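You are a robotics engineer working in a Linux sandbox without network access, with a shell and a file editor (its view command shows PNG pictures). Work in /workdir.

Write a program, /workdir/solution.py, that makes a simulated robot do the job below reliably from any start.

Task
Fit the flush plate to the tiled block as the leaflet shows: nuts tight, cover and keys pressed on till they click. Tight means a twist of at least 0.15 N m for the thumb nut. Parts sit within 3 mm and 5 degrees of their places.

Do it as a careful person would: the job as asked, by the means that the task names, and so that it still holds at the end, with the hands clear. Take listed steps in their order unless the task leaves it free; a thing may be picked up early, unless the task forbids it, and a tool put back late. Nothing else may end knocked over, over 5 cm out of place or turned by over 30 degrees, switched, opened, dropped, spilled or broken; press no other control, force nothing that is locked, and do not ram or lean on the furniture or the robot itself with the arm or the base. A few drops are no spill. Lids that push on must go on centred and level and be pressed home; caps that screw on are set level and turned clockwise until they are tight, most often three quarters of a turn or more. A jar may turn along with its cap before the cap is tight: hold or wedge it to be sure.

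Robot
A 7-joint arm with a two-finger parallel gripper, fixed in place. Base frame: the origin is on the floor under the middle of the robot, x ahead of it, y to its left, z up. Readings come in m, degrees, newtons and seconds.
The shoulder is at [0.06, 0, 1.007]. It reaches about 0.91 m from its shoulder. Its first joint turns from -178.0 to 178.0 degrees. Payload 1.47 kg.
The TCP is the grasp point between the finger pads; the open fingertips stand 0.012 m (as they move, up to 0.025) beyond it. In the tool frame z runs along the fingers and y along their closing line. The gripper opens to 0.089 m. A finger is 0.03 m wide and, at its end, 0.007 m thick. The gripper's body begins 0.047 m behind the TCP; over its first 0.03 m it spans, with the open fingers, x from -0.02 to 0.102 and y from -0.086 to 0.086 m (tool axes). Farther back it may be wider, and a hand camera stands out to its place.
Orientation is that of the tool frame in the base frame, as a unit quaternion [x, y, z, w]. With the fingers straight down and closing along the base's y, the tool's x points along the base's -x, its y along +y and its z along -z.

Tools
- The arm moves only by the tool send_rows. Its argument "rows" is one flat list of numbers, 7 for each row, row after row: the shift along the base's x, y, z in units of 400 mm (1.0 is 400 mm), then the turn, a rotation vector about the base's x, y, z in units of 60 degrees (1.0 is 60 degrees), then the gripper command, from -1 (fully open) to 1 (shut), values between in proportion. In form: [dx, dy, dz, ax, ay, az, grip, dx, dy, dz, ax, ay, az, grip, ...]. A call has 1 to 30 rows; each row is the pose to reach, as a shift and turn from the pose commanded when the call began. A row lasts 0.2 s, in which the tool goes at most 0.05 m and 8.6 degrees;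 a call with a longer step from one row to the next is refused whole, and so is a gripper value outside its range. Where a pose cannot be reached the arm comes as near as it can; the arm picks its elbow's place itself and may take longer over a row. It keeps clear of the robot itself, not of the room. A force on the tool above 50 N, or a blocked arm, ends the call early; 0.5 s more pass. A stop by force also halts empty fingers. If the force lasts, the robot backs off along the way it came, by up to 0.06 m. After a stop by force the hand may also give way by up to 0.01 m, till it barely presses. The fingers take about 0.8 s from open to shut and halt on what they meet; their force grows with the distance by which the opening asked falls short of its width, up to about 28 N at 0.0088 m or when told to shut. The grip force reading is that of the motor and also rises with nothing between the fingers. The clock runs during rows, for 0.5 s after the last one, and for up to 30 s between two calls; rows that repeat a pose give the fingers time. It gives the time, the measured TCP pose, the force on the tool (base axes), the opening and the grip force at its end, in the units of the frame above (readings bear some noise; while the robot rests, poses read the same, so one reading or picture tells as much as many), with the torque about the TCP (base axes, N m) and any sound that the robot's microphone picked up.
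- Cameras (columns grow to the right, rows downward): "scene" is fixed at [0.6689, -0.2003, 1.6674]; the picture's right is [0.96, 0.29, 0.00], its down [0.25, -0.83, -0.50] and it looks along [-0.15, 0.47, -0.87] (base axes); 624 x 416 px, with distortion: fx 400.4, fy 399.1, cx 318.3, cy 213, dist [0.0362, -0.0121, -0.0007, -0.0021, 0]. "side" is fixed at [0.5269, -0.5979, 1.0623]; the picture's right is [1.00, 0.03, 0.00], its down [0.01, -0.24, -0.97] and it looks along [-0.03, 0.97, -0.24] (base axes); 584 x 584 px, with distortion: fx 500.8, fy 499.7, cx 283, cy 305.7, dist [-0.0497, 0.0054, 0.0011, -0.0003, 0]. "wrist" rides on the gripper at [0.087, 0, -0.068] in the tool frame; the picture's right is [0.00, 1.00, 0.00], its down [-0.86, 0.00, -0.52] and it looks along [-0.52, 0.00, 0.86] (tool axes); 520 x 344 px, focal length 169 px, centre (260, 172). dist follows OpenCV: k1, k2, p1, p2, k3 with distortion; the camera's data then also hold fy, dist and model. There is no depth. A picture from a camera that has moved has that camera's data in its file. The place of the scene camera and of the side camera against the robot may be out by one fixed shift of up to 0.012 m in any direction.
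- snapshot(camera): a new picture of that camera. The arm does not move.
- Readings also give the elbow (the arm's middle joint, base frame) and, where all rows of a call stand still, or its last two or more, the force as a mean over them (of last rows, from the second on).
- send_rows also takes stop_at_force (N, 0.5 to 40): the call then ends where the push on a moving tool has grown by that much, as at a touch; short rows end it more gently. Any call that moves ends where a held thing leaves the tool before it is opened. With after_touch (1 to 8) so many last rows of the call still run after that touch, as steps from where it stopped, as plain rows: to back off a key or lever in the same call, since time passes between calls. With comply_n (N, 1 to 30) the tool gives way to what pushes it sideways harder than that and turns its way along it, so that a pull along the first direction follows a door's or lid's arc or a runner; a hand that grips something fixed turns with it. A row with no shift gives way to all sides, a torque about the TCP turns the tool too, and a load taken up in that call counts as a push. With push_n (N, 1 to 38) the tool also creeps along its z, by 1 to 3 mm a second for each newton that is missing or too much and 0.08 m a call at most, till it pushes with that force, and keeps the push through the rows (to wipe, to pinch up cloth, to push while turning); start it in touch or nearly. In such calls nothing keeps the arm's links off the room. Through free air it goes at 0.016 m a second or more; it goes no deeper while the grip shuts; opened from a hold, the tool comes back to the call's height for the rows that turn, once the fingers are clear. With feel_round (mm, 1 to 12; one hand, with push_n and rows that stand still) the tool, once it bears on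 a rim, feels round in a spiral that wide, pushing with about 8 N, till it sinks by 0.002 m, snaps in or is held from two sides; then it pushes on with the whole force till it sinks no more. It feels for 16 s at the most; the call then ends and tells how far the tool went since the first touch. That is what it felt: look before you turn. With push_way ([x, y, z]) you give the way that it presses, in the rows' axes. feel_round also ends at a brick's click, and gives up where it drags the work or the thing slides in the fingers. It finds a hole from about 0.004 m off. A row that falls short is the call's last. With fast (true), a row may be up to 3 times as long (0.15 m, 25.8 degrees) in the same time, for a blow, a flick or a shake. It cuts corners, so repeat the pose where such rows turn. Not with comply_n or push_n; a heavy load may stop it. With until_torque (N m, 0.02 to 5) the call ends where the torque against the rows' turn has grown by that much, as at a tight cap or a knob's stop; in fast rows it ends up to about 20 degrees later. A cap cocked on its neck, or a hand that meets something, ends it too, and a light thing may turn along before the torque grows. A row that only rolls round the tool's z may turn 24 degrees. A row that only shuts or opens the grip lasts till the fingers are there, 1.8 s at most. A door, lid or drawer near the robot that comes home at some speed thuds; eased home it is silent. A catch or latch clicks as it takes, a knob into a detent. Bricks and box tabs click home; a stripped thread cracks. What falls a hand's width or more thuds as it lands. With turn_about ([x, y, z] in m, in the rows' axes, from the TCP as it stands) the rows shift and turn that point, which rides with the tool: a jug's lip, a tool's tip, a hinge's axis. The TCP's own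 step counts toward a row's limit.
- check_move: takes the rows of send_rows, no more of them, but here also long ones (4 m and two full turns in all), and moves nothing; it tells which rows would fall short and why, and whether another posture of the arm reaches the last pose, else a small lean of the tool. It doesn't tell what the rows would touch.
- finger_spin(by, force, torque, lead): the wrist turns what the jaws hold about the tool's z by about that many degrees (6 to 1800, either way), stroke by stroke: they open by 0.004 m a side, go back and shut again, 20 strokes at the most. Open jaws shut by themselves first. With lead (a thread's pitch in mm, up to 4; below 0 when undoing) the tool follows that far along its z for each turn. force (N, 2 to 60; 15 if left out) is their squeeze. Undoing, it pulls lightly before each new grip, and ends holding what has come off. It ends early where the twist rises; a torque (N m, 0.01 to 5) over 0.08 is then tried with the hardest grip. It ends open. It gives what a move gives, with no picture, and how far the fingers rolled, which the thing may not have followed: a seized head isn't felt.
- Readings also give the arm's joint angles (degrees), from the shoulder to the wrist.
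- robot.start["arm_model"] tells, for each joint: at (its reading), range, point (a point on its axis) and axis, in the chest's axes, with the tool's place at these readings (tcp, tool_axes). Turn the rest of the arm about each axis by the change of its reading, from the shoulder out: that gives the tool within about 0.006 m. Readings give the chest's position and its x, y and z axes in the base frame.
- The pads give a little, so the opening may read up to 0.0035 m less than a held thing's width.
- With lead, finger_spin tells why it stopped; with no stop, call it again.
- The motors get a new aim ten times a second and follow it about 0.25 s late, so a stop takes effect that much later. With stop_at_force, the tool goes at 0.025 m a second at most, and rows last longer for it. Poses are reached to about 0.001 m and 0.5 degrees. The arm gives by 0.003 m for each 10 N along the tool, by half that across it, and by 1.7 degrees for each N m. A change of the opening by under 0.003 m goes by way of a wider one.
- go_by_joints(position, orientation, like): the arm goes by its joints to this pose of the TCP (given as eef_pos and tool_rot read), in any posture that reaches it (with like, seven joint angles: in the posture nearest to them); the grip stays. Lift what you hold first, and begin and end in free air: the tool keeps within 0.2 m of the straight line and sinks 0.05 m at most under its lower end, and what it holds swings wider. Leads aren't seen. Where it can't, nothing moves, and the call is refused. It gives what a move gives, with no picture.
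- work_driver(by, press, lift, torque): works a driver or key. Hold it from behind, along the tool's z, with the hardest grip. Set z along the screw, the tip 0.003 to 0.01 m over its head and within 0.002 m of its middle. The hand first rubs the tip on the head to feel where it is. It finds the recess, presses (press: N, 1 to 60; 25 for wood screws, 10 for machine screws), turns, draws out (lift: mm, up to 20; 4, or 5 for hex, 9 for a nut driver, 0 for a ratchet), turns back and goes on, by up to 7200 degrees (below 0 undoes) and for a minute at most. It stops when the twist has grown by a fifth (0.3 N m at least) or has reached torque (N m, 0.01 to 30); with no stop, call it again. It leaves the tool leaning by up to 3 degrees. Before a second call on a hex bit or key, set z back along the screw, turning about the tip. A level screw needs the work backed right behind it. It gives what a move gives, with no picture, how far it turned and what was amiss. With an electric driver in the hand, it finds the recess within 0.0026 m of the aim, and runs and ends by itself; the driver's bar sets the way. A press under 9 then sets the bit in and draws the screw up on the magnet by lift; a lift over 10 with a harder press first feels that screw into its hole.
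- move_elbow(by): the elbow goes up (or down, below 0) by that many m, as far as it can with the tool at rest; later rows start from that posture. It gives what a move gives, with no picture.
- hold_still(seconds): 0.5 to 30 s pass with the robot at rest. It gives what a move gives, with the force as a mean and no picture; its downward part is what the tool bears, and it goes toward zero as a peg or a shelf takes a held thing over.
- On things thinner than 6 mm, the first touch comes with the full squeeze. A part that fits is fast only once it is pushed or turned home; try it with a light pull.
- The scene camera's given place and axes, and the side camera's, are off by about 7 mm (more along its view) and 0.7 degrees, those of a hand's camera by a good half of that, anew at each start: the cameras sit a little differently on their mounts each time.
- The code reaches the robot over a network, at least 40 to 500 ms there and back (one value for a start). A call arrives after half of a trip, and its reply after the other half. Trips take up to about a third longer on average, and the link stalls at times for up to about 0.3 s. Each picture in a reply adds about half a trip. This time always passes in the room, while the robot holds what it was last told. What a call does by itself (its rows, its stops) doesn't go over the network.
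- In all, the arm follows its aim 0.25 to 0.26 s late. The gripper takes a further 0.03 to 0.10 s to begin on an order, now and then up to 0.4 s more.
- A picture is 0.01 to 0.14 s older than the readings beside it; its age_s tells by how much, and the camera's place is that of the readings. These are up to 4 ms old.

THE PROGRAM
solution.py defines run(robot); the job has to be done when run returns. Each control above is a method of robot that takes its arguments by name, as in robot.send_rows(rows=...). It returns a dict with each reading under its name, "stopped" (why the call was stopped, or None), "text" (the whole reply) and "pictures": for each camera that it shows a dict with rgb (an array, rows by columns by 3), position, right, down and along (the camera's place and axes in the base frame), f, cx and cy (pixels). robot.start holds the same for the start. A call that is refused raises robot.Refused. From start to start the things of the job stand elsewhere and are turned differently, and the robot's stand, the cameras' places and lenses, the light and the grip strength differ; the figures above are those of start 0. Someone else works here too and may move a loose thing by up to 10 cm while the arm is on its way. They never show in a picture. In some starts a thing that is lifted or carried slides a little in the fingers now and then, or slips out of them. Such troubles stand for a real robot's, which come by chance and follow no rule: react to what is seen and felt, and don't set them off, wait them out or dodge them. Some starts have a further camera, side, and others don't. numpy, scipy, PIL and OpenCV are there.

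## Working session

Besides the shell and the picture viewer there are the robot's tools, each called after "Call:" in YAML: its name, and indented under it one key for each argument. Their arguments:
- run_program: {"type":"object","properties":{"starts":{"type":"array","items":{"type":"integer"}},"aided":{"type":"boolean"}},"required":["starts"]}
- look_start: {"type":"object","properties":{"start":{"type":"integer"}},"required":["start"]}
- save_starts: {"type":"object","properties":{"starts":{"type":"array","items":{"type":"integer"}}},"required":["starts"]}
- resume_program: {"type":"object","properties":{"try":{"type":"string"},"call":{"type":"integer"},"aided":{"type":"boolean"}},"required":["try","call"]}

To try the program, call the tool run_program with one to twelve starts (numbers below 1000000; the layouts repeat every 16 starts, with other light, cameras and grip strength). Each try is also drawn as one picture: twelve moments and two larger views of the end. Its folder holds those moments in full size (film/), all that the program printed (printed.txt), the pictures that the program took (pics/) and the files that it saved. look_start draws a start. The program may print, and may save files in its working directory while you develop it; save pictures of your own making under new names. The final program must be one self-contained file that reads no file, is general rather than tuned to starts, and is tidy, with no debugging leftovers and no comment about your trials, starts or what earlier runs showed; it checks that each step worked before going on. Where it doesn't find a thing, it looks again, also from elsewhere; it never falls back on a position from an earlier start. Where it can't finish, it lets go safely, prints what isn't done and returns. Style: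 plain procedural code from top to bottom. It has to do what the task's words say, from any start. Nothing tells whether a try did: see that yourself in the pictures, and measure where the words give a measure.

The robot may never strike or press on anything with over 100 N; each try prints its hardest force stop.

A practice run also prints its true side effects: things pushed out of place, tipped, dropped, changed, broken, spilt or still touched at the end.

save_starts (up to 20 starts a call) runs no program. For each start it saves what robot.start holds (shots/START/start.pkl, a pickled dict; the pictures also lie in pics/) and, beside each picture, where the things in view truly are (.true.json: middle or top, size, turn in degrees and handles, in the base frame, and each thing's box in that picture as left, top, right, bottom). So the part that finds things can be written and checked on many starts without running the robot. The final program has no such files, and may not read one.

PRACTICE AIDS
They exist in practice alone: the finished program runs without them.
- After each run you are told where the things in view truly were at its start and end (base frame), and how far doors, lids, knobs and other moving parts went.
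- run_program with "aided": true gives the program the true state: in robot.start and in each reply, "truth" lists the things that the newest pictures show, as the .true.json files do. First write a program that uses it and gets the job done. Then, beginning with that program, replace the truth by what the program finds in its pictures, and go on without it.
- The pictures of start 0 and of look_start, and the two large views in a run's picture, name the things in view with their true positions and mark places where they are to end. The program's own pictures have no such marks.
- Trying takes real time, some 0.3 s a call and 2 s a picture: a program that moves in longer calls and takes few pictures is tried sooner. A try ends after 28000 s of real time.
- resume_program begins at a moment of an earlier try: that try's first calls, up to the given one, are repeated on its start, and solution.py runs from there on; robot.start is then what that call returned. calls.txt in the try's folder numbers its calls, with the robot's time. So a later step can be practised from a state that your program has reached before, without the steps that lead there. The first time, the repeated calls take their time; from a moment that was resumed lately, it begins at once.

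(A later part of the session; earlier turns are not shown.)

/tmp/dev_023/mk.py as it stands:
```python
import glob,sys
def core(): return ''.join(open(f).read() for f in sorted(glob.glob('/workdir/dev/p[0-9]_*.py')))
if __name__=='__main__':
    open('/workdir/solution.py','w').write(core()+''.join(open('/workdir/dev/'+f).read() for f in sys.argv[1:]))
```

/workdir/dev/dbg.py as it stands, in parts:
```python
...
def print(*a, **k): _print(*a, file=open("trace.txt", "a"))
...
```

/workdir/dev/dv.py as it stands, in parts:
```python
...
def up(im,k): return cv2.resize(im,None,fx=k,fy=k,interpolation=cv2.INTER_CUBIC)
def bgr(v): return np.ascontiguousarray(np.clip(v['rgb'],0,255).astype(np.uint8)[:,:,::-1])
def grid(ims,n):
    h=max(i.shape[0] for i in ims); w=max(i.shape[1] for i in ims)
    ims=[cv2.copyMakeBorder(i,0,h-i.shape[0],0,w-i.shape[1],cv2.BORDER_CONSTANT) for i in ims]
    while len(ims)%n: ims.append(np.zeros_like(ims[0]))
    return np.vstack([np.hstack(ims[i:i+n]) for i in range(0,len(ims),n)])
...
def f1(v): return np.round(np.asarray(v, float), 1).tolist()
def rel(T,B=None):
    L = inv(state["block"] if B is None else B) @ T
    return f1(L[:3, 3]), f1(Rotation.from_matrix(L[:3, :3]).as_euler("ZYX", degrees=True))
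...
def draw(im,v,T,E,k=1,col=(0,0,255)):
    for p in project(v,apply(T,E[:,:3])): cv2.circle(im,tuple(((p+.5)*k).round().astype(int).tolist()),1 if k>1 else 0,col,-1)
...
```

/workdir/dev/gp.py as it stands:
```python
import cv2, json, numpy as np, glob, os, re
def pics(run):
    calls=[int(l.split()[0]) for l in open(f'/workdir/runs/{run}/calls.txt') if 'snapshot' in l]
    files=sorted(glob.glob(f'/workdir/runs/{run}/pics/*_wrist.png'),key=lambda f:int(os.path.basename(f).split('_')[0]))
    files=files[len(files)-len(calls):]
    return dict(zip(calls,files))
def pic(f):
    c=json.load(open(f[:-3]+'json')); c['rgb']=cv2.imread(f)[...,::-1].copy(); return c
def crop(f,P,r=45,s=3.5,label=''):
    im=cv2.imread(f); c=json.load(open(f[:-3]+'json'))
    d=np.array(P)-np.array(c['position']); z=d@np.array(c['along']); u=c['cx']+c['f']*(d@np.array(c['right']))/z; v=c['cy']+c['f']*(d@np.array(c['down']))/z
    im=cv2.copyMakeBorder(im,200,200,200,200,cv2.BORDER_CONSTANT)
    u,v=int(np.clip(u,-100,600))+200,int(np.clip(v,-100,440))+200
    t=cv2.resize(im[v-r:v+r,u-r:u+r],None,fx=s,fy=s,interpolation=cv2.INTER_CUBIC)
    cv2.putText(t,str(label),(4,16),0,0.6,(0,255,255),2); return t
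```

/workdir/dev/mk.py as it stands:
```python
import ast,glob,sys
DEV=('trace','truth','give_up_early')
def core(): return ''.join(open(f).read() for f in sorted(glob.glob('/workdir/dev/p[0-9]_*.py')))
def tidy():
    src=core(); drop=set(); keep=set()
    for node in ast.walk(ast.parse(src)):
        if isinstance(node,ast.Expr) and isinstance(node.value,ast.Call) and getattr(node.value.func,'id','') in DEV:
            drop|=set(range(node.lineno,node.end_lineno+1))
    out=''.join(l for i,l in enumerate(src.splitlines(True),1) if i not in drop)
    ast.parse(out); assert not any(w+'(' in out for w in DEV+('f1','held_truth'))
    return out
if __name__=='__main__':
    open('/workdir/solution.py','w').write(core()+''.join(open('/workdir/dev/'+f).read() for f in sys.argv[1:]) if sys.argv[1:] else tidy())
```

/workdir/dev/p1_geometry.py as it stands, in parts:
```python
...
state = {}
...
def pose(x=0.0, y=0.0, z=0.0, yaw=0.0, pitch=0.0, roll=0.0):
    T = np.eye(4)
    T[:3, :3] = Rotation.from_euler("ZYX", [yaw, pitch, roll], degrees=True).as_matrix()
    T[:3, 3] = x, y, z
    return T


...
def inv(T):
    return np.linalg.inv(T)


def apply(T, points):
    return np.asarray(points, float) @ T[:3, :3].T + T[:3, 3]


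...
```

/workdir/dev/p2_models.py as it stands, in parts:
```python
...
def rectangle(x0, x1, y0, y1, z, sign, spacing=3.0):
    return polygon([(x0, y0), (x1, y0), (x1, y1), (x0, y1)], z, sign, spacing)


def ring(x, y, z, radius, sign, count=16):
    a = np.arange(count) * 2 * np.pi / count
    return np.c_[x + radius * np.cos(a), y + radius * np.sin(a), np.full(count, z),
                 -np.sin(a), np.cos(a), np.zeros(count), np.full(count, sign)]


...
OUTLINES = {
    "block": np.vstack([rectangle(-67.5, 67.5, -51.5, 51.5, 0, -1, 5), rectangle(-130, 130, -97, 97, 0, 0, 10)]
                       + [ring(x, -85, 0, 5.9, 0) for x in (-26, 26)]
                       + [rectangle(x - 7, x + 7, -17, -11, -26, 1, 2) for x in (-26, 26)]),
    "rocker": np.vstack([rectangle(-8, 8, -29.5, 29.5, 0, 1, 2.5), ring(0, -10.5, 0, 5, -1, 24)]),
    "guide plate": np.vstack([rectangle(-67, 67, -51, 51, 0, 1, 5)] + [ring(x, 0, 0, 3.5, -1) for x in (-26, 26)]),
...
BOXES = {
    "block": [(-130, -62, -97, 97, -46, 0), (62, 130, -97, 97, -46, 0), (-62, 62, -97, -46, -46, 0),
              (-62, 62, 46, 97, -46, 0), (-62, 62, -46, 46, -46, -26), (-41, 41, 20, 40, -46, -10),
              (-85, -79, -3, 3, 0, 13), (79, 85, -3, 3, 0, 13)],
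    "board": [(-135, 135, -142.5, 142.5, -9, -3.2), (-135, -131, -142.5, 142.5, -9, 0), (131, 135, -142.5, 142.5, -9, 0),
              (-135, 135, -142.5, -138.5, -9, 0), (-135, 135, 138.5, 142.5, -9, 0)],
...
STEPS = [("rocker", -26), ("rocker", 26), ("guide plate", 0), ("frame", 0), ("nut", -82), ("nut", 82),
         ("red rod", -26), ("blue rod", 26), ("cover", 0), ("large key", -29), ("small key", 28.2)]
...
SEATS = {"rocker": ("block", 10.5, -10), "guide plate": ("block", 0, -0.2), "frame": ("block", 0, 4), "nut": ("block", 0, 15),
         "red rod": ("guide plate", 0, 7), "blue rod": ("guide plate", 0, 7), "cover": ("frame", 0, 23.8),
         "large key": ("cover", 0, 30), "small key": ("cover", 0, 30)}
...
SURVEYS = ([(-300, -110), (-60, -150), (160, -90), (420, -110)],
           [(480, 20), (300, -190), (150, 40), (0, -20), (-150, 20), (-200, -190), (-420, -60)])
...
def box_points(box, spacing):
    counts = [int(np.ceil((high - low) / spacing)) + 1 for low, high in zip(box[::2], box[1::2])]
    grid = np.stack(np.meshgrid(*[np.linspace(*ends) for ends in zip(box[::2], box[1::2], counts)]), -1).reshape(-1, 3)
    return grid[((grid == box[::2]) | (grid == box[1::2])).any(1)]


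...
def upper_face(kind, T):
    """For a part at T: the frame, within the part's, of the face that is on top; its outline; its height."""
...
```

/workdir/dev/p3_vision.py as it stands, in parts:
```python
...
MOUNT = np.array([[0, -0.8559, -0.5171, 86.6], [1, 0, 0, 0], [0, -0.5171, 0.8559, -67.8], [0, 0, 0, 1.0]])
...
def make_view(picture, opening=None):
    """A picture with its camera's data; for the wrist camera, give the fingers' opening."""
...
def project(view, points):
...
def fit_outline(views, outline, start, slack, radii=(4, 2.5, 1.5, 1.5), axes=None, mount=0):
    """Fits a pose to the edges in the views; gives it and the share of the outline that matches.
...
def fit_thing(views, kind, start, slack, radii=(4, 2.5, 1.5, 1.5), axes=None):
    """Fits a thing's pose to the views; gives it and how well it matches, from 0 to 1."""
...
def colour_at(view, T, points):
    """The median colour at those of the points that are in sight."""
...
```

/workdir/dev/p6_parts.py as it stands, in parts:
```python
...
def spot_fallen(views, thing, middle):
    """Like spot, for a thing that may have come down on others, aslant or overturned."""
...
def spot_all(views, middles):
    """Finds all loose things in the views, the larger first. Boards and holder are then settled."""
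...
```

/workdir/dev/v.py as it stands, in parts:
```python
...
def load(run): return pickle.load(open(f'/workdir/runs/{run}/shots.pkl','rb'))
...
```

View /tmp/a.png

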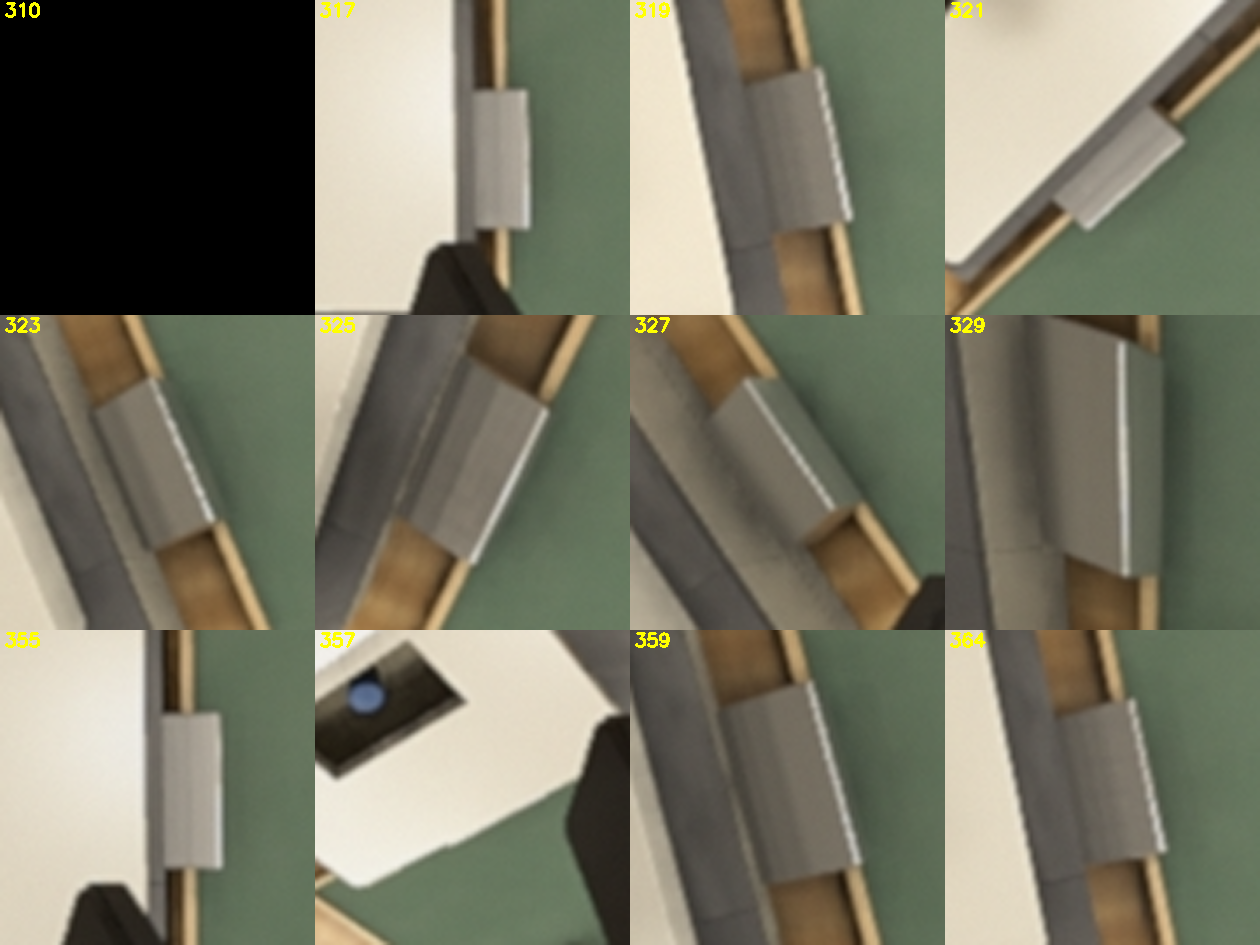

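```bash
cd /workdir/dev; cat p5_find.py; cat p3_vision.py; cat dv.py | head -40
```

```text
# ---------------------------------------------------------------- finding the block and the parts

def block_candidates(view, plane, reach, step):
    top = OUTLINES["block"][OUTLINES["block"][:, 2] == 0]
    return search_outline(view, top, plane, reach, step, range(0, 180, 3), 3)


def confirm_block(guess):
    """Looks down on a likely place of the block; gives its pose and the view if it is there."""
    go_upright(pose_over(guess[:3, 3], 270))
    view = snapshot()
    for _, T in block_candidates(view, pose(*guess[:3, 3]), (260, 260), 2.5):
        for turned in (T, T @ pose(yaw=180)):
            T, quality = fit_outline([view], OUTLINES["block"], turned, (8, 8, 8, 0, 0, 3), (5, 3, 2, 1.5))
            red, blue = (colour_at(view, T, ring(x, -85, 0, 2, 0)[:, :3]) for x in (-26, 26))
            if quality > 0.45 and red[0] / red[2] > 1.8 * blue[0] / blue[2]:
                return T, view
    return None


def find_block():
    """Tries the places that the first pictures suggest, then looks all round the robot."""
    plane = pose(350, 0, TABLE_HEIGHT + BLOCK_HEIGHT)
    views = [make_view(picture, state["opening"] if name == "wrist" else None)
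             for name, picture in state["robot"].start["pictures"].items()]
    for direction in (None, 0, 50, -50, 100, -100):
        if direction is not None:
            go_upright(pose_over(apply(pose(*SHOULDER, direction), (500, 0, -250)), 400))
            views = [snapshot()]
        guesses = sorted((found for view in views for found in block_candidates(view, plane, (700, 900), 4)),
                         key=lambda found: -found[0])
        for _, guess in [g for g in guesses if 250 < np.linalg.norm(g[1][:2, 3] - SHOULDER[:2]) < 760][:2]:
            found = confirm_block(guess)
            if found:
                return found
    raise Trouble("the tiled block was not found")


def measure_block():
    """Finds the block, and from several views of it the wrist camera's true seat on the hand."""
    block, first = find_block()
    outward = azimuth(block[:3, 3])
    views = [first]
    for x, distance, yaw, pitch in ((-70, 160, 0, 18), (70, 160, 0, 18), (0, 160, -75, 0), (0, 170, 0, -12), (0, 160, 75, 0)):
        go(camera_on(apply(block, (x, -10, 0)), distance, outward + yaw, pitch))
        views.append(snapshot())
    block, quality = fit_outline(views, OUTLINES["block"], block, (8, 8, 8, 0, 0, 3), (10, 8, 6, 4, 3, 2, 1.5, 1.5), mount=1)
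    if quality < 0.55:
        raise Trouble("the views of the block do not agree")
    grey = np.mean([colour_at(view, block, rectangle(-110, 110, -68, 75, 0, 0, 10)[:, :3]) for view in views], 0)
    state.update(block=block, calibrated=True, table=block[2, 3] - BLOCK_HEIGHT, grey=grey)
    return quality


# ---------------------------------------------------------------- pictures

MOUNT = np.array([[0, -0.8559, -0.5171, 86.6], [1, 0, 0, 0], [0, -0.5171, 0.8559, -67.8], [0, 0, 0, 1.0]])


def finger_length(opening):
    """How far the fingertips stand beyond the TCP."""
    return np.sqrt(55.0 ** 2 - (opening / 2 - 9.0) ** 2) - 30.0


def make_view(picture, opening=None):
    """A picture with its camera's data; for the wrist camera, give the fingers' opening."""
    camera = np.eye(4)
    camera[:3] = np.c_[picture["right"], picture["down"], picture["along"], 1000 * np.array(picture["position"])]
    view = {"rgb": picture["rgb"].astype(np.float32), "camera": camera, "dist": picture.get("dist"),
            "focal": np.array([picture["f"], picture.get("fy", picture["f"])]),
            "centre": np.array([picture["cx"], picture["cy"]]) - 0.5,
            "free": np.ones(picture["rgb"].shape[:2], np.uint8)}
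    if opening is not None:
        view["tool"] = camera @ inv(MOUNT)
        view["camera"] = view["tool"] @ state["mount"]
        mask_hand(view, opening)
    view["free"] = cv2.erode(view["free"], np.ones((5, 5), np.uint8), borderValue=0)
    return view


def mask_hand(view, opening):
    tip = finger_length(opening)
    pieces = [[(x, side * (opening / 2 + y), tip - s) for x in (-15.5, 15.5) for y, s in profile]
              for side in (-1, 1)
              for profile in (((0, 0), (8, 0), (0, 40), (13, 40)), ((0, 40), (20, 40), (36, 58), (36, 70), (0, 70)))]
    pieces.append([(x, y, z) for x in (-30, 28) for y in (-90, 90) for z in (-43, -60)])
    margin = 0 if state["calibrated"] else 18
    for piece in pieces:
        hull = cv2.convexHull(project(view, apply(view["tool"], piece)).round().astype(np.int32))
        cv2.fillConvexPoly(view["free"], hull, 0)
        cv2.polylines(view["free"], [hull], True, 0, margin + 1)


def project(view, points):
    local = apply(inv(view["camera"]), points)
    ahead = local[..., 2:] > 5
    xy = np.clip(local[..., :2] / np.where(ahead, local[..., 2:], 1), -20, 20)
    if view["dist"] is not None:
        k1, k2, p1, p2, k3 = view["dist"]
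        x, y = xy[..., 0], xy[..., 1]
        r2 = np.minimum(x * x + y * y, 1.5)
        gain = 1 + k1 * r2 + k2 * r2 ** 2 + k3 * r2 ** 3
        xy = np.stack([x * gain + 2 * p1 * x * y + p2 * (r2 + 2 * x * x),
                       y * gain + p1 * (r2 + 2 * y * y) + 2 * p2 * x * y], -1)
    return np.where(ahead, view["centre"] + view["focal"] * xy, -1000.0)


def sample(image, pixels, how=cv2.INTER_CUBIC):
    """The image's values at an array of pixel positions; zero outside it."""
    grid = pixels.reshape(len(pixels), -1, 2).astype(np.float32)
    return cv2.remap(image, grid, None, how).reshape(pixels.shape[:-1] + image.shape[2:])


def visible(view, pixels):
    return sample(view["free"], pixels, cv2.INTER_NEAREST) > 0


def flatten(view, plane, reach, step):
    """The picture as seen from straight above a plane, with its points and what is visible."""
    xs, ys = (np.arange(-r, r + step / 2, step) for r in reach)
    points = np.stack(np.broadcast_arrays(xs[None], ys[:, None], 0.0), -1)
    pixels = project(view, apply(plane, points))
    return sample(view["rgb"], pixels), points, visible(view, pixels)


def correlate(image, kernel):
    return cv2.filter2D(np.ascontiguousarray(image, np.float32), -1, np.ascontiguousarray(kernel, np.float32),
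                        borderType=cv2.BORDER_CONSTANT)


def best_poses(scores, plane, points, count, apart):
    """The highest scores that lie that far apart, with their poses; scores has a map for each angle."""
    best, found = np.max(list(scores.values()), 0), []
    for _ in range(count):
        at = np.unravel_index(best.argmax(), best.shape)
        found.append((best[at], plane @ pose(*points[at], max(scores, key=lambda angle: scores[angle][at]))))
        best[np.linalg.norm(points - points[at], axis=2) < apart] = -1
    return found


def search_outline(view, outline, plane, reach, step, angles, count):
    """The poses in a plane where an outline best follows the picture's edges, with their scores."""
    flat, points, seen = flatten(view, plane, reach, step)
    flat = cv2.GaussianBlur(np.log(np.maximum(flat, 0) + 20), (0, 0), 1.0)
    slope = cv2.Sobel(flat, cv2.CV_32F, 1, 0) + 1j * cv2.Sobel(flat, cv2.CV_32F, 0, 1)
    field = (slope ** 2).mean(2)
    field = field / (abs(field) + 0.04) * cv2.erode(seen.astype(np.uint8), np.ones((5, 5), np.uint8))
    half = int(np.linalg.norm(outline[:, :2], axis=1).max() / step) + 2
    scores = {}
    for angle in angles:
        turn = np.exp(1j * np.radians(angle))
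        at = (outline[:, 0] + 1j * outline[:, 1]) * turn / step
        kernel = np.zeros((2 * half + 1, 2 * half + 1), np.complex64)
        np.add.at(kernel, (half + at.imag.round().astype(int), half + at.real.round().astype(int)),
                  -((outline[:, 3] + 1j * outline[:, 4]) * turn) ** 2 / len(outline))
        scores[angle] = correlate(field.real, kernel.real) + correlate(field.imag, kernel.imag)
    return best_poses(scores, plane, points, count, 12 + step)


def find_edges(view, T, outline, radius):
    """For each sample, the picture's edge within radius pixels: found?, where, and its normal."""
    pixels = project(view, apply(T, outline[:, :3]))
    along = unit(project(view, apply(T, outline[:, :3] + 0.1 * outline[:, 3:6])) - pixels)
    normal = np.c_[-along[:, 1], along[:, 0]]
    offsets = np.arange(-radius - 1.5, radius + 1.6, 0.25)
    grid = (pixels[:, None, None] + offsets[:, None, None] * normal[:, None, None]
            + np.array([-0.8, 0, 0.8])[:, None] * along[:, None, None])
    profile = cv2.GaussianBlur(sample(view["rgb"], grid).mean(2), (11, 1), 2.0)
    slope = 4 * np.gradient(profile, axis=1)
    strength = np.where(outline[:, 6:] == 0, np.linalg.norm(slope, axis=2) / 1.7, -outline[:, 6:] * slope.mean(2))
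    peaks = np.zeros(strength.shape, bool)
    peaks[:, 5:-5] = (strength[:, 5:-5] >= strength[:, 4:-6]) & (strength[:, 5:-5] >= strength[:, 6:-4])
    best = (peaks * strength / (1 + 0.5 * (offsets / radius) ** 2)).argmax(1).clip(1, len(offsets) - 2)
    rows = np.arange(len(outline))
    before, at, after = (strength[rows, best + k] for k in (-1, 0, 1))
    shift = offsets[best] + 0.125 * (before - after) / np.minimum(before - 2 * at + after, -1e-6)
    seen = visible(view, pixels)
    return seen, seen & peaks[rows, best] & (at > 2.5), pixels + shift[:, None] * normal, normal


def fit_outline(views, outline, start, slack, radii=(4, 2.5, 1.5, 1.5), axes=None, mount=0):
    """Fits a pose to the edges in the views; gives it and the share of the outline that matches.

    slack tells how far the pose may be from start along and about the given axes. With mount,
    the wrist camera's seat on the hand is fitted too. outline may depend on the view and pose.
    """
    axes = start if axes is None else axes
    spread = np.r_[slack, 0.3, [5 * mount] * 3, [0.5 * mount] * 3]
    free = np.flatnonzero(spread)
    x = np.zeros(13)
    seat = state["mount"]

    def place(x):
        if mount:
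            for view in views:
                view["camera"] = view["tool"] @ seat @ nudge(x[7:])
        return axes @ nudge(x) @ inv(axes) @ start

    def misfit(x):
        T = place(x)
        return np.concatenate([((project(view, apply(T, edge[:, :3])) - pixels) * normal).sum(1) + x[6] * edge[:, 6]
                               for view, edge, pixels, normal in matches])

    for radius in radii:
        T, matches, shown, total = place(x), [], 0, 0
        for view in views:
            edge = outline(view, T) if callable(outline) else outline
            if len(edge):
                seen, ok, pixels, normal = find_edges(view, T, edge, radius)
                matches.append((view, edge[ok], pixels[ok], normal[ok]))
                shown, total = shown + seen.sum(), total + len(edge)
        if sum(len(match[1]) for match in matches) < 8:
            return start, 0.0
        error = misfit(x)
        slope = np.stack([(misfit(x + 0.01 * np.eye(13)[i]) - error) / 0.01 for i in free], 1)
        step = np.zeros(len(free))
        for scale in np.geomspace(radius, max(0.3, radius / 5), 6):
            weight = 1 / (1 + ((error + slope @ step) / scale) ** 2) / (2 * scale) ** 2
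            step = -np.linalg.solve(slope.T * weight @ slope + np.diag(spread[free] ** -2.0),
                                    slope.T * weight @ error + x[free] / spread[free] ** 2)
        x[free] += step
    if mount:
        state["mount"] = seat @ nudge(x[7:])
    return place(x), (abs(misfit(x)) < 0.7).sum() / max(shown, 0.35 * total)


def silhouette(view, T, solids, sign):
    """The outline of convex solids as this view shows them."""
    hulls, samples = [], []
    for points in solids:
        pixels = project(view, apply(T, points)).astype(np.float32)
        order = cv2.convexHull(pixels, clockwise=True, returnPoints=False).ravel()
        hulls.append(pixels[order])
        for a, b in zip(points[order], np.roll(points[order], -1, 0)):
            count = max(1, int(np.linalg.norm(b - a) / 2))
            samples += [(*(a + (b - a) * (k + 0.5) / count), *unit(b - a), sign, len(hulls)) for k in range(count)]
    samples = np.array(samples)
    bare = [all(cv2.pointPolygonTest(hull, tuple(pixel), True) < -0.5 for i, hull in enumerate(hulls, 1) if i != own)
            for pixel, own in zip(project(view, apply(T, samples[:, :3])).tolist(), samples[:, 7])]
    return samples[bare, :7]


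def disc(size):
    return cv2.getStructuringElement(cv2.MORPH_ELLIPSE, (size, size))


def tinted(view, kind):
    """For a coloured thing, the view with only that colour left bright; for the dark nut, with the felt lightened."""
    if kind == "nut":
        return dict(view, rgb=view["rgb"] + 0.5 * tinted(view, "board")["rgb"])
    if kind not in TINTS:
        return view
    if kind not in view:
        rgb = view["rgb"] * (state["grey"].mean() / state["grey"]).astype(np.float32)
        tint = np.clip(rgb @ np.float32(TINTS[kind]) / (rgb.sum(2) + 20), 0, 70)
        for x in (-26, 26) if kind.endswith("rod") else ():
            cv2.fillConvexPoly(tint, project(view, apply(state["block"], ring(x, -85, 0, 8.5, 0)[:, :3])).round().astype(np.int32), 0)
        view[kind] = np.dstack([cv2.morphologyEx(tint, cv2.MORPH_CLOSE, disc(5))] * 3)
    return dict(view, rgb=view[kind])


def in_sight(eye, points, kind):
    """Which points of a thing of this kind are not hidden from the eye by a larger thing."""
    larger = [(state["block"], "block")] + [(T, other) for other in LARGE if other != kind for T in poses_of(other)]
    clear = np.ones(len(points), bool)
    for T, other in larger:
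        start, end = apply(inv(T), points), apply(inv(T), eye)
        for x0, x1, y0, y1, _, top in BOXES[other]:
            x, y, _ = (start + (end - start) * (top - start[:, 2:]) / (end[2] - start[:, 2:])).T
            clear &= ~((start[:, 2] < top - 2) & (x0 < x) & (x < x1) & (y0 < y) & (y < y1))
    return clear


def overlap(view, kind, T):
    """How well a rod at T and the patch of its colour in the view cover each other."""
    colour = (tinted(view, kind)["rgb"][..., 0] > 20).astype(np.uint8) & view["free"]
    points = apply(T, surface(kind))
    pixels = project(view, points)
    seen = visible(view, pixels) & in_sight(view["camera"][:3, 3], points, kind)
    shape = np.zeros_like(colour)
    for solid in ROD:
        cv2.fillConvexPoly(shape, cv2.convexHull((16 * project(view, apply(T, solid))).astype(np.int32)), 1, shift=4)
    on, near = ((cv2.dilate(shape, np.ones((size, size), np.uint8)) & colour).sum() for size in (3, 25))
    covered = sample(cv2.dilate(colour, disc(3)), pixels, cv2.INTER_NEAREST)[seen].sum()
    return covered / max(seen.sum(), 0.2 * len(seen)) * on / max(near, 1)


def fit_thing(views, kind, start, slack, radii=(4, 2.5, 1.5, 1.5), axes=None):
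    """Fits a thing's pose to the views; gives it and how well it matches, from 0 to 1."""
    def outline(view, T):
        if kind == "nut":
            facing = unit(apply(inv(T), view["camera"][:3, 3]))[2]
            edge = np.vstack([silhouette(view, T, NUT, -1)] + [ring(0, 0, -11 * (facing < 0), 3.2, 0)] * int(abs(facing) > 0.4))
        elif kind.endswith("rod"):
            edge = silhouette(view, T, ROD, 1)
        elif overturned(kind, start):
            face, edge, _ = upper_face(kind, start)
            edge = np.c_[apply(face, edge[:, :3]), edge[:, 3:6] @ face[:3, :3].T, edge[:, 6]]
        else:
            edge = OUTLINES[kind]
        return edge[in_sight(view["camera"][:3, 3], apply(T, edge[:, :3]), kind)]

    T, quality = fit_outline([view if kind == "board" else tinted(view, kind) for view in views], outline, start, slack, radii, axes)
    if not kind.endswith("rod"):
        return T, quality
    T = pose(*T[:3, 3], heading(T[:, 1]) - 90, 0, np.degrees(np.arcsin(np.clip(T[2, 1], -1, 1))))
    return T, min(overlap(view, kind, T) for view in views)


def colour_at(view, T, points):
    """The median colour at those of the points that are in sight."""
    pixels = project(view, apply(T, points))
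    if len(points) == 0 or not visible(view, pixels).any():
        return np.full(3, np.nan)
    return np.median(sample(view["rgb"], pixels)[visible(view, pixels)], 0) + 1


import warnings; warnings.simplefilter("ignore")
import mk,pickle,json,time,glob,sys
exec(mk.core())
np.set_printoptions(precision=2,suppress=True,linewidth=200)
def shots(run):
    out=[]
    for name in sorted(glob.glob(f'/workdir/runs/{run}/shots*.pkl')):
      with open(name,'rb') as f:
        while True:
            try: out.append(pickle.load(f))
            except EOFError: break
    return out
def up(im,k): return cv2.resize(im,None,fx=k,fy=k,interpolation=cv2.INTER_CUBIC)
def bgr(v): return np.ascontiguousarray(np.clip(v['rgb'],0,255).astype(np.uint8)[:,:,::-1])
def grid(ims,n):
    h=max(i.shape[0] for i in ims); w=max(i.shape[1] for i in ims)
    ims=[cv2.copyMakeBorder(i,0,h-i.shape[0],0,w-i.shape[1],cv2.BORDER_CONSTANT) for i in ims]
    while len(ims)%n: ims.append(np.zeros_like(ims[0]))
    return np.vstack([np.hstack(ims[i:i+n]) for i in range(0,len(ims),n)])
def V(s,st=None):
    state.update(st or s['st']); return make_view(s['pic'],s['w'])
def f1(v): return np.round(np.asarray(v, float), 1).tolist()
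def rel(T,B=None):
    L = inv(state["block"] if B is None else B) @ T
    return f1(L[:3, 3]), f1(Rotation.from_matrix(L[:3, :3]).as_euler("ZYX", degrees=True))
NAMES={'rocker':'rocker','push rod':'rod','guide plate':'guide plate','mounting frame':'frame','thumb nut':'nut','cover plate':'cover','large flush key':'large key','small flush key':'small key','rocker board':'board','key board':'board'}
def truths(S):
    T={}
    for s in S:
        for t in s['truth'] or []:
            if t['name'] in NAMES: T[t['name'],tuple(t['centre'])]=t
    return list(T.values())
def tpose(t):
    c=np.array(t['centre'])*1000
    if t['name']=='push rod': return pose(*c,t['yaw'],0,-(t['tilt']-90))@pose(0,-14,0)
    k=NAMES[t['name']]; foot=t['foot_top_z'][0]*1000
    z={'guide plate':foot+4.7,'frame':foot+4,'board':749}.get(k,t['foot_top_z'][1]*1000)
    return pose(c[0],c[1],z,t['yaw'])
def draw(im,v,T,E,k=1,col=(0,0,255)):
    for p in project(v,apply(T,E[:,:3])): cv2.circle(im,tuple(((p+.5)*k).round().astype(int).tolist()),1 if k>1 else 0,col,-1)
```

```bash
cd /workdir/dev; cat > r1.py <<'E'
from dv import *
from gp import pics,pic
F=pics('039_start1011'); N=sorted(F)
def trace(*a): print(*[rel(x) if isinstance(x,np.ndarray) and x.shape==(4,4) else round(float(x),2) if isinstance(x,float) else x for x in a])
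state.update(mount=MOUNT,calibrated=False,things=[])
views=[make_view(pic(F[n]),89) for n in N[:6]]
block,q=fit_outline(views,OUTLINES['block'],pose(491,414,786,-45),(8,8,8,0,0,3),(10,8,6,4,3,2,1.5,1.5),mount=1)
grey=np.mean([colour_at(v,block,rectangle(-110,110,-68,75,0,0,10)[:,:3]) for v in views],0)
state.update(block=block,calibrated=True,table=block[2,3]-46,grey=grey); print(q,block[:3,3],grey)
sv=[make_view(pic(F[n]),89) for n in N[6:10]]
kinds=["board","board","holder"]+[k for k,_ in STEPS]
state['things']=[{"kind":k,"pose":None,"settled":False,"failed":[],"missed":[]} for k in kinds]
spot_all(sv,[apply(block,(x,y,-46)) for x,y in SURVEYS[0]])
for t in state['things']: print(t['kind'],None if t['pose'] is None else rel(t['pose']))
for t,(k,x) in zip(state['things'][3:-1],STEPS):
    base,y,z=SEATS[k]; t.update(settled=True,pose=block@pose(x,y,z,roll=-90*k.endswith('rod')))
state['things'][-1]['pose']=None
pickle.dump(dict(state),open('s1011.pkl','wb'))
th=state['things'][-1]
print('true',f1(apply(inv(block),(584,295,754))))
for a,b in ((319,321),(323,325)):
    vs=[make_view(pic(F[n]),89) for n in (a,b)]
    print(a,b,rel(vs[0]['camera'])[0],rel(vs[1]['camera'])[0])
    import io,contextlib
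    buf=io.StringIO()
    with contextlib.redirect_stdout(buf): fo=spot_fallen(vs,th,np.array([584,295,754.]))
    L=buf.getvalue().splitlines()
    import re
    for l in sorted(L,key=lambda l:-float(l.split()[-3]))[:8]: print('  ',l)
    print(len(fo))
E
OMP_NUM_THREADS=1 python3 r1.py
```

```text
0.9418070444104135 [491.33 414.07 785.99] [101.88  96.82  89.36]
board ([-306.1, -21.7, -37.1], [178.1, 0.0, 0.0])
board ([295.3, -19.8, -37.1], [0.0, 0.0, 0.0])
holder ([380.3, -64.7, -10.2], [-0.0, 0.0, 0.0])
rocker ([-74.3, -187.8, -30.0], [-45.6, 0.0, 0.0])
rocker ([-190.8, -130.1, -24.3], [173.0, 0.0, 0.0])
guide plate ([-367.0, -100.8, -35.6], [-1.8, 0.0, 0.0])
frame ([-304.5, 40.4, -35.9], [-1.9, 0.0, 0.0])
nut ([125.2, -193.9, -35.0], [44.6, 0.0, 0.0])
nut ([291.9, -187.6, -35.0], [44.6, 0.0, 0.0])
red rod ([442.9, -146.7, -39.0], [4.8, 0.0, -0.1])
blue rod ([489.0, -74.6, -39.0], [-173.3, 0.0, 23.2])
cover ([295.0, 40.6, -16.4], [0.1, 0.0, 0.0])
large key ([207.4, -104.6, -24.1], [0.2, 0.0, 0.0])
small key ([309.7, -121.5, -24.2], [-48.3, 0.0, 0.0])
true [149.7, -18.5, -32.0]
319 321 [106.0, -33.6, 219.8] [26.9, 69.2, 200.6]
0
323 325 [207.1, -77.8, 220.7] [147.4, 38.7, 198.7]
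0
```

```bash
cd /workdir/dev; cat > r2.py <<'E'
import dv
from dv import *
from gp import pics,pic
F=pics('039_start1011'); N=sorted(F)
L=[]
dv.trace=lambda *a: L.append(a)
state.update(pickle.load(open('s1011.pkl','rb'))); th=state['things'][-1]
for a,b in ((319,321),(323,325)):
    vs=[make_view(pic(F[n]),89) for n in (a,b)]
    L.clear(); fo=spot_fallen(vs,th,np.array([584,295,754.]))
    for l in sorted(L,key=lambda l:-l[3])[:8]: print('  ',l[1],rel(l[2]),round(l[3],2),l[4],l[5])
    print(len(fo))
# truth by hand
vs=[make_view(pic(F[n]),89) for n in (319,321,323,325,327,329)]
for p in (15,20,25,30):
    T0=state['block']@pose(149.7,-18.5,-32,0,180-p,0)@pose(z=8)
    T,q=fit_thing(vs,'small key',T0,(4,4,6,6,6,4),(6,4,3,2,1.5,1.5),pose(*T0[:3,3])); print(p,rel(T),q,[round(fit_thing([v],'small key',T,(0.01,)*6,(1.5,1.5))[1],2) for v in vs])
face,edge,_=upper_face('small key',T)
print([f1(colour_at(v,T,apply(face,ring(0,0,0,3,0)[:,:3]))/state['grey']*10) for v in vs])
ims=[]
for v in vs:
    im=up(bgr(v),4); draw(im,v,T,box_points(BOXES['small key'][0],999),4,(0,255,0)); draw(im,v,T@face,edge,4)
    u,w=(project(v,T[:3,3][None])[0]*4).astype(int); im=cv2.copyMakeBorder(im,200,200,200,200,0); ims.append(im[w+40:w+360,u+40:u+360])
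cv2.imwrite('/tmp/a.png',grid(ims,3))
E
rm -f /tmp/a.png; OMP_NUM_THREADS=1 python3 r2.py
```

```text
   (180, 0) ([150.7, -18.9, -39.3], [-179.9, 9.1, -179.1]) 0.95 False True
   (180, 0) ([150.2, -18.9, -38.9], [-180.0, 7.8, -178.9]) 0.94 False True
   (90, 0) ([75.2, -60.2, 48.4], [84.5, 69.9, -6.0]) 0.62 False True
   (90, 0) ([149.6, 56.4, -29.2], [24.7, 88.3, 24.4]) 0.61 False True
   (90, 0) ([149.8, 45.0, -29.7], [-117.2, 87.4, -115.9]) 0.61 False True
   (90, 0) ([150.1, 45.3, -30.0], [-109.5, 87.8, -108.4]) 0.61 False True
   (90, 0) ([82.8, -75.1, 17.4], [-77.8, 85.7, -167.9]) 0.6 False True
   (0, 0) ([28.6, -1.4, 24.8], [179.6, -5.8, -1.2]) 0.6 False True
0
   (90, 0) ([163.7, -19.1, -38.8], [-167.4, 87.0, -167.8]) 0.69 False False
   (90, 0) ([163.6, -19.3, -38.5], [-164.3, 86.5, -164.7]) 0.69 False False
   (180, 0) ([148.4, -18.3, -40.8], [-179.9, 7.2, 179.3]) 0.66 False True
   (180, 0) ([148.3, -18.4, -40.4], [-179.8, 6.7, 179.4]) 0.65 False True
   (90, 0) ([148.1, -34.1, 28.4], [171.8, 83.8, 172.2]) 0.63 False False
   (90, 0) ([197.4, -144.9, -26.6], [73.0, 80.8, -18.3]) 0.63 False False
   (180, 0) ([145.2, 54.1, -51.7], [-179.6, -3.4, 179.1]) 0.61 False False
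   (90, 0) ([198.6, -144.7, -26.3], [73.8, 80.3, -17.5]) 0.6 False False
0
15 ([156.7, -18.2, -41.7], [-179.7, 28.7, 179.9]) 0.7524509803921569 [np.float64(0.85), np.float64(0.88), np.float64(0.92), np.float64(0.53), np.float64(0.74), np.float64(0.71)]
20 ([156.7, -18.2, -41.7], [-179.7, 28.8, 179.8]) 0.7524509803921569 [np.float64(0.85), np.float64(0.88), np.float64(0.92), np.float64(0.53), np.float64(0.76), np.float64(0.72)]
25 ([156.7, -18.2, -41.8], [-179.6, 28.9, 179.9]) 0.7573529411764706 [np.float64(0.85), np.float64(0.88), np.float64(0.92), np.float64(0.54), np.float64(0.76), np.float64(0.73)]
30 ([156.8, -18.2, -41.7], [-179.7, 29.0, 179.8]) 0.7622549019607843 [np.float64(0.85), np.float64(0.88), np.float64(0.92), np.float64(0.53), np.float64(0.76), np.float64(0.73)]
[[11.7, 11.7, 11.4], [14.9, 15.0, 15.0], [12.4, 12.3, 11.7], [12.2, 12.0, 11.5], [11.6, 11.5, 10.8], [11.6, 11.4, 10.7]]
```

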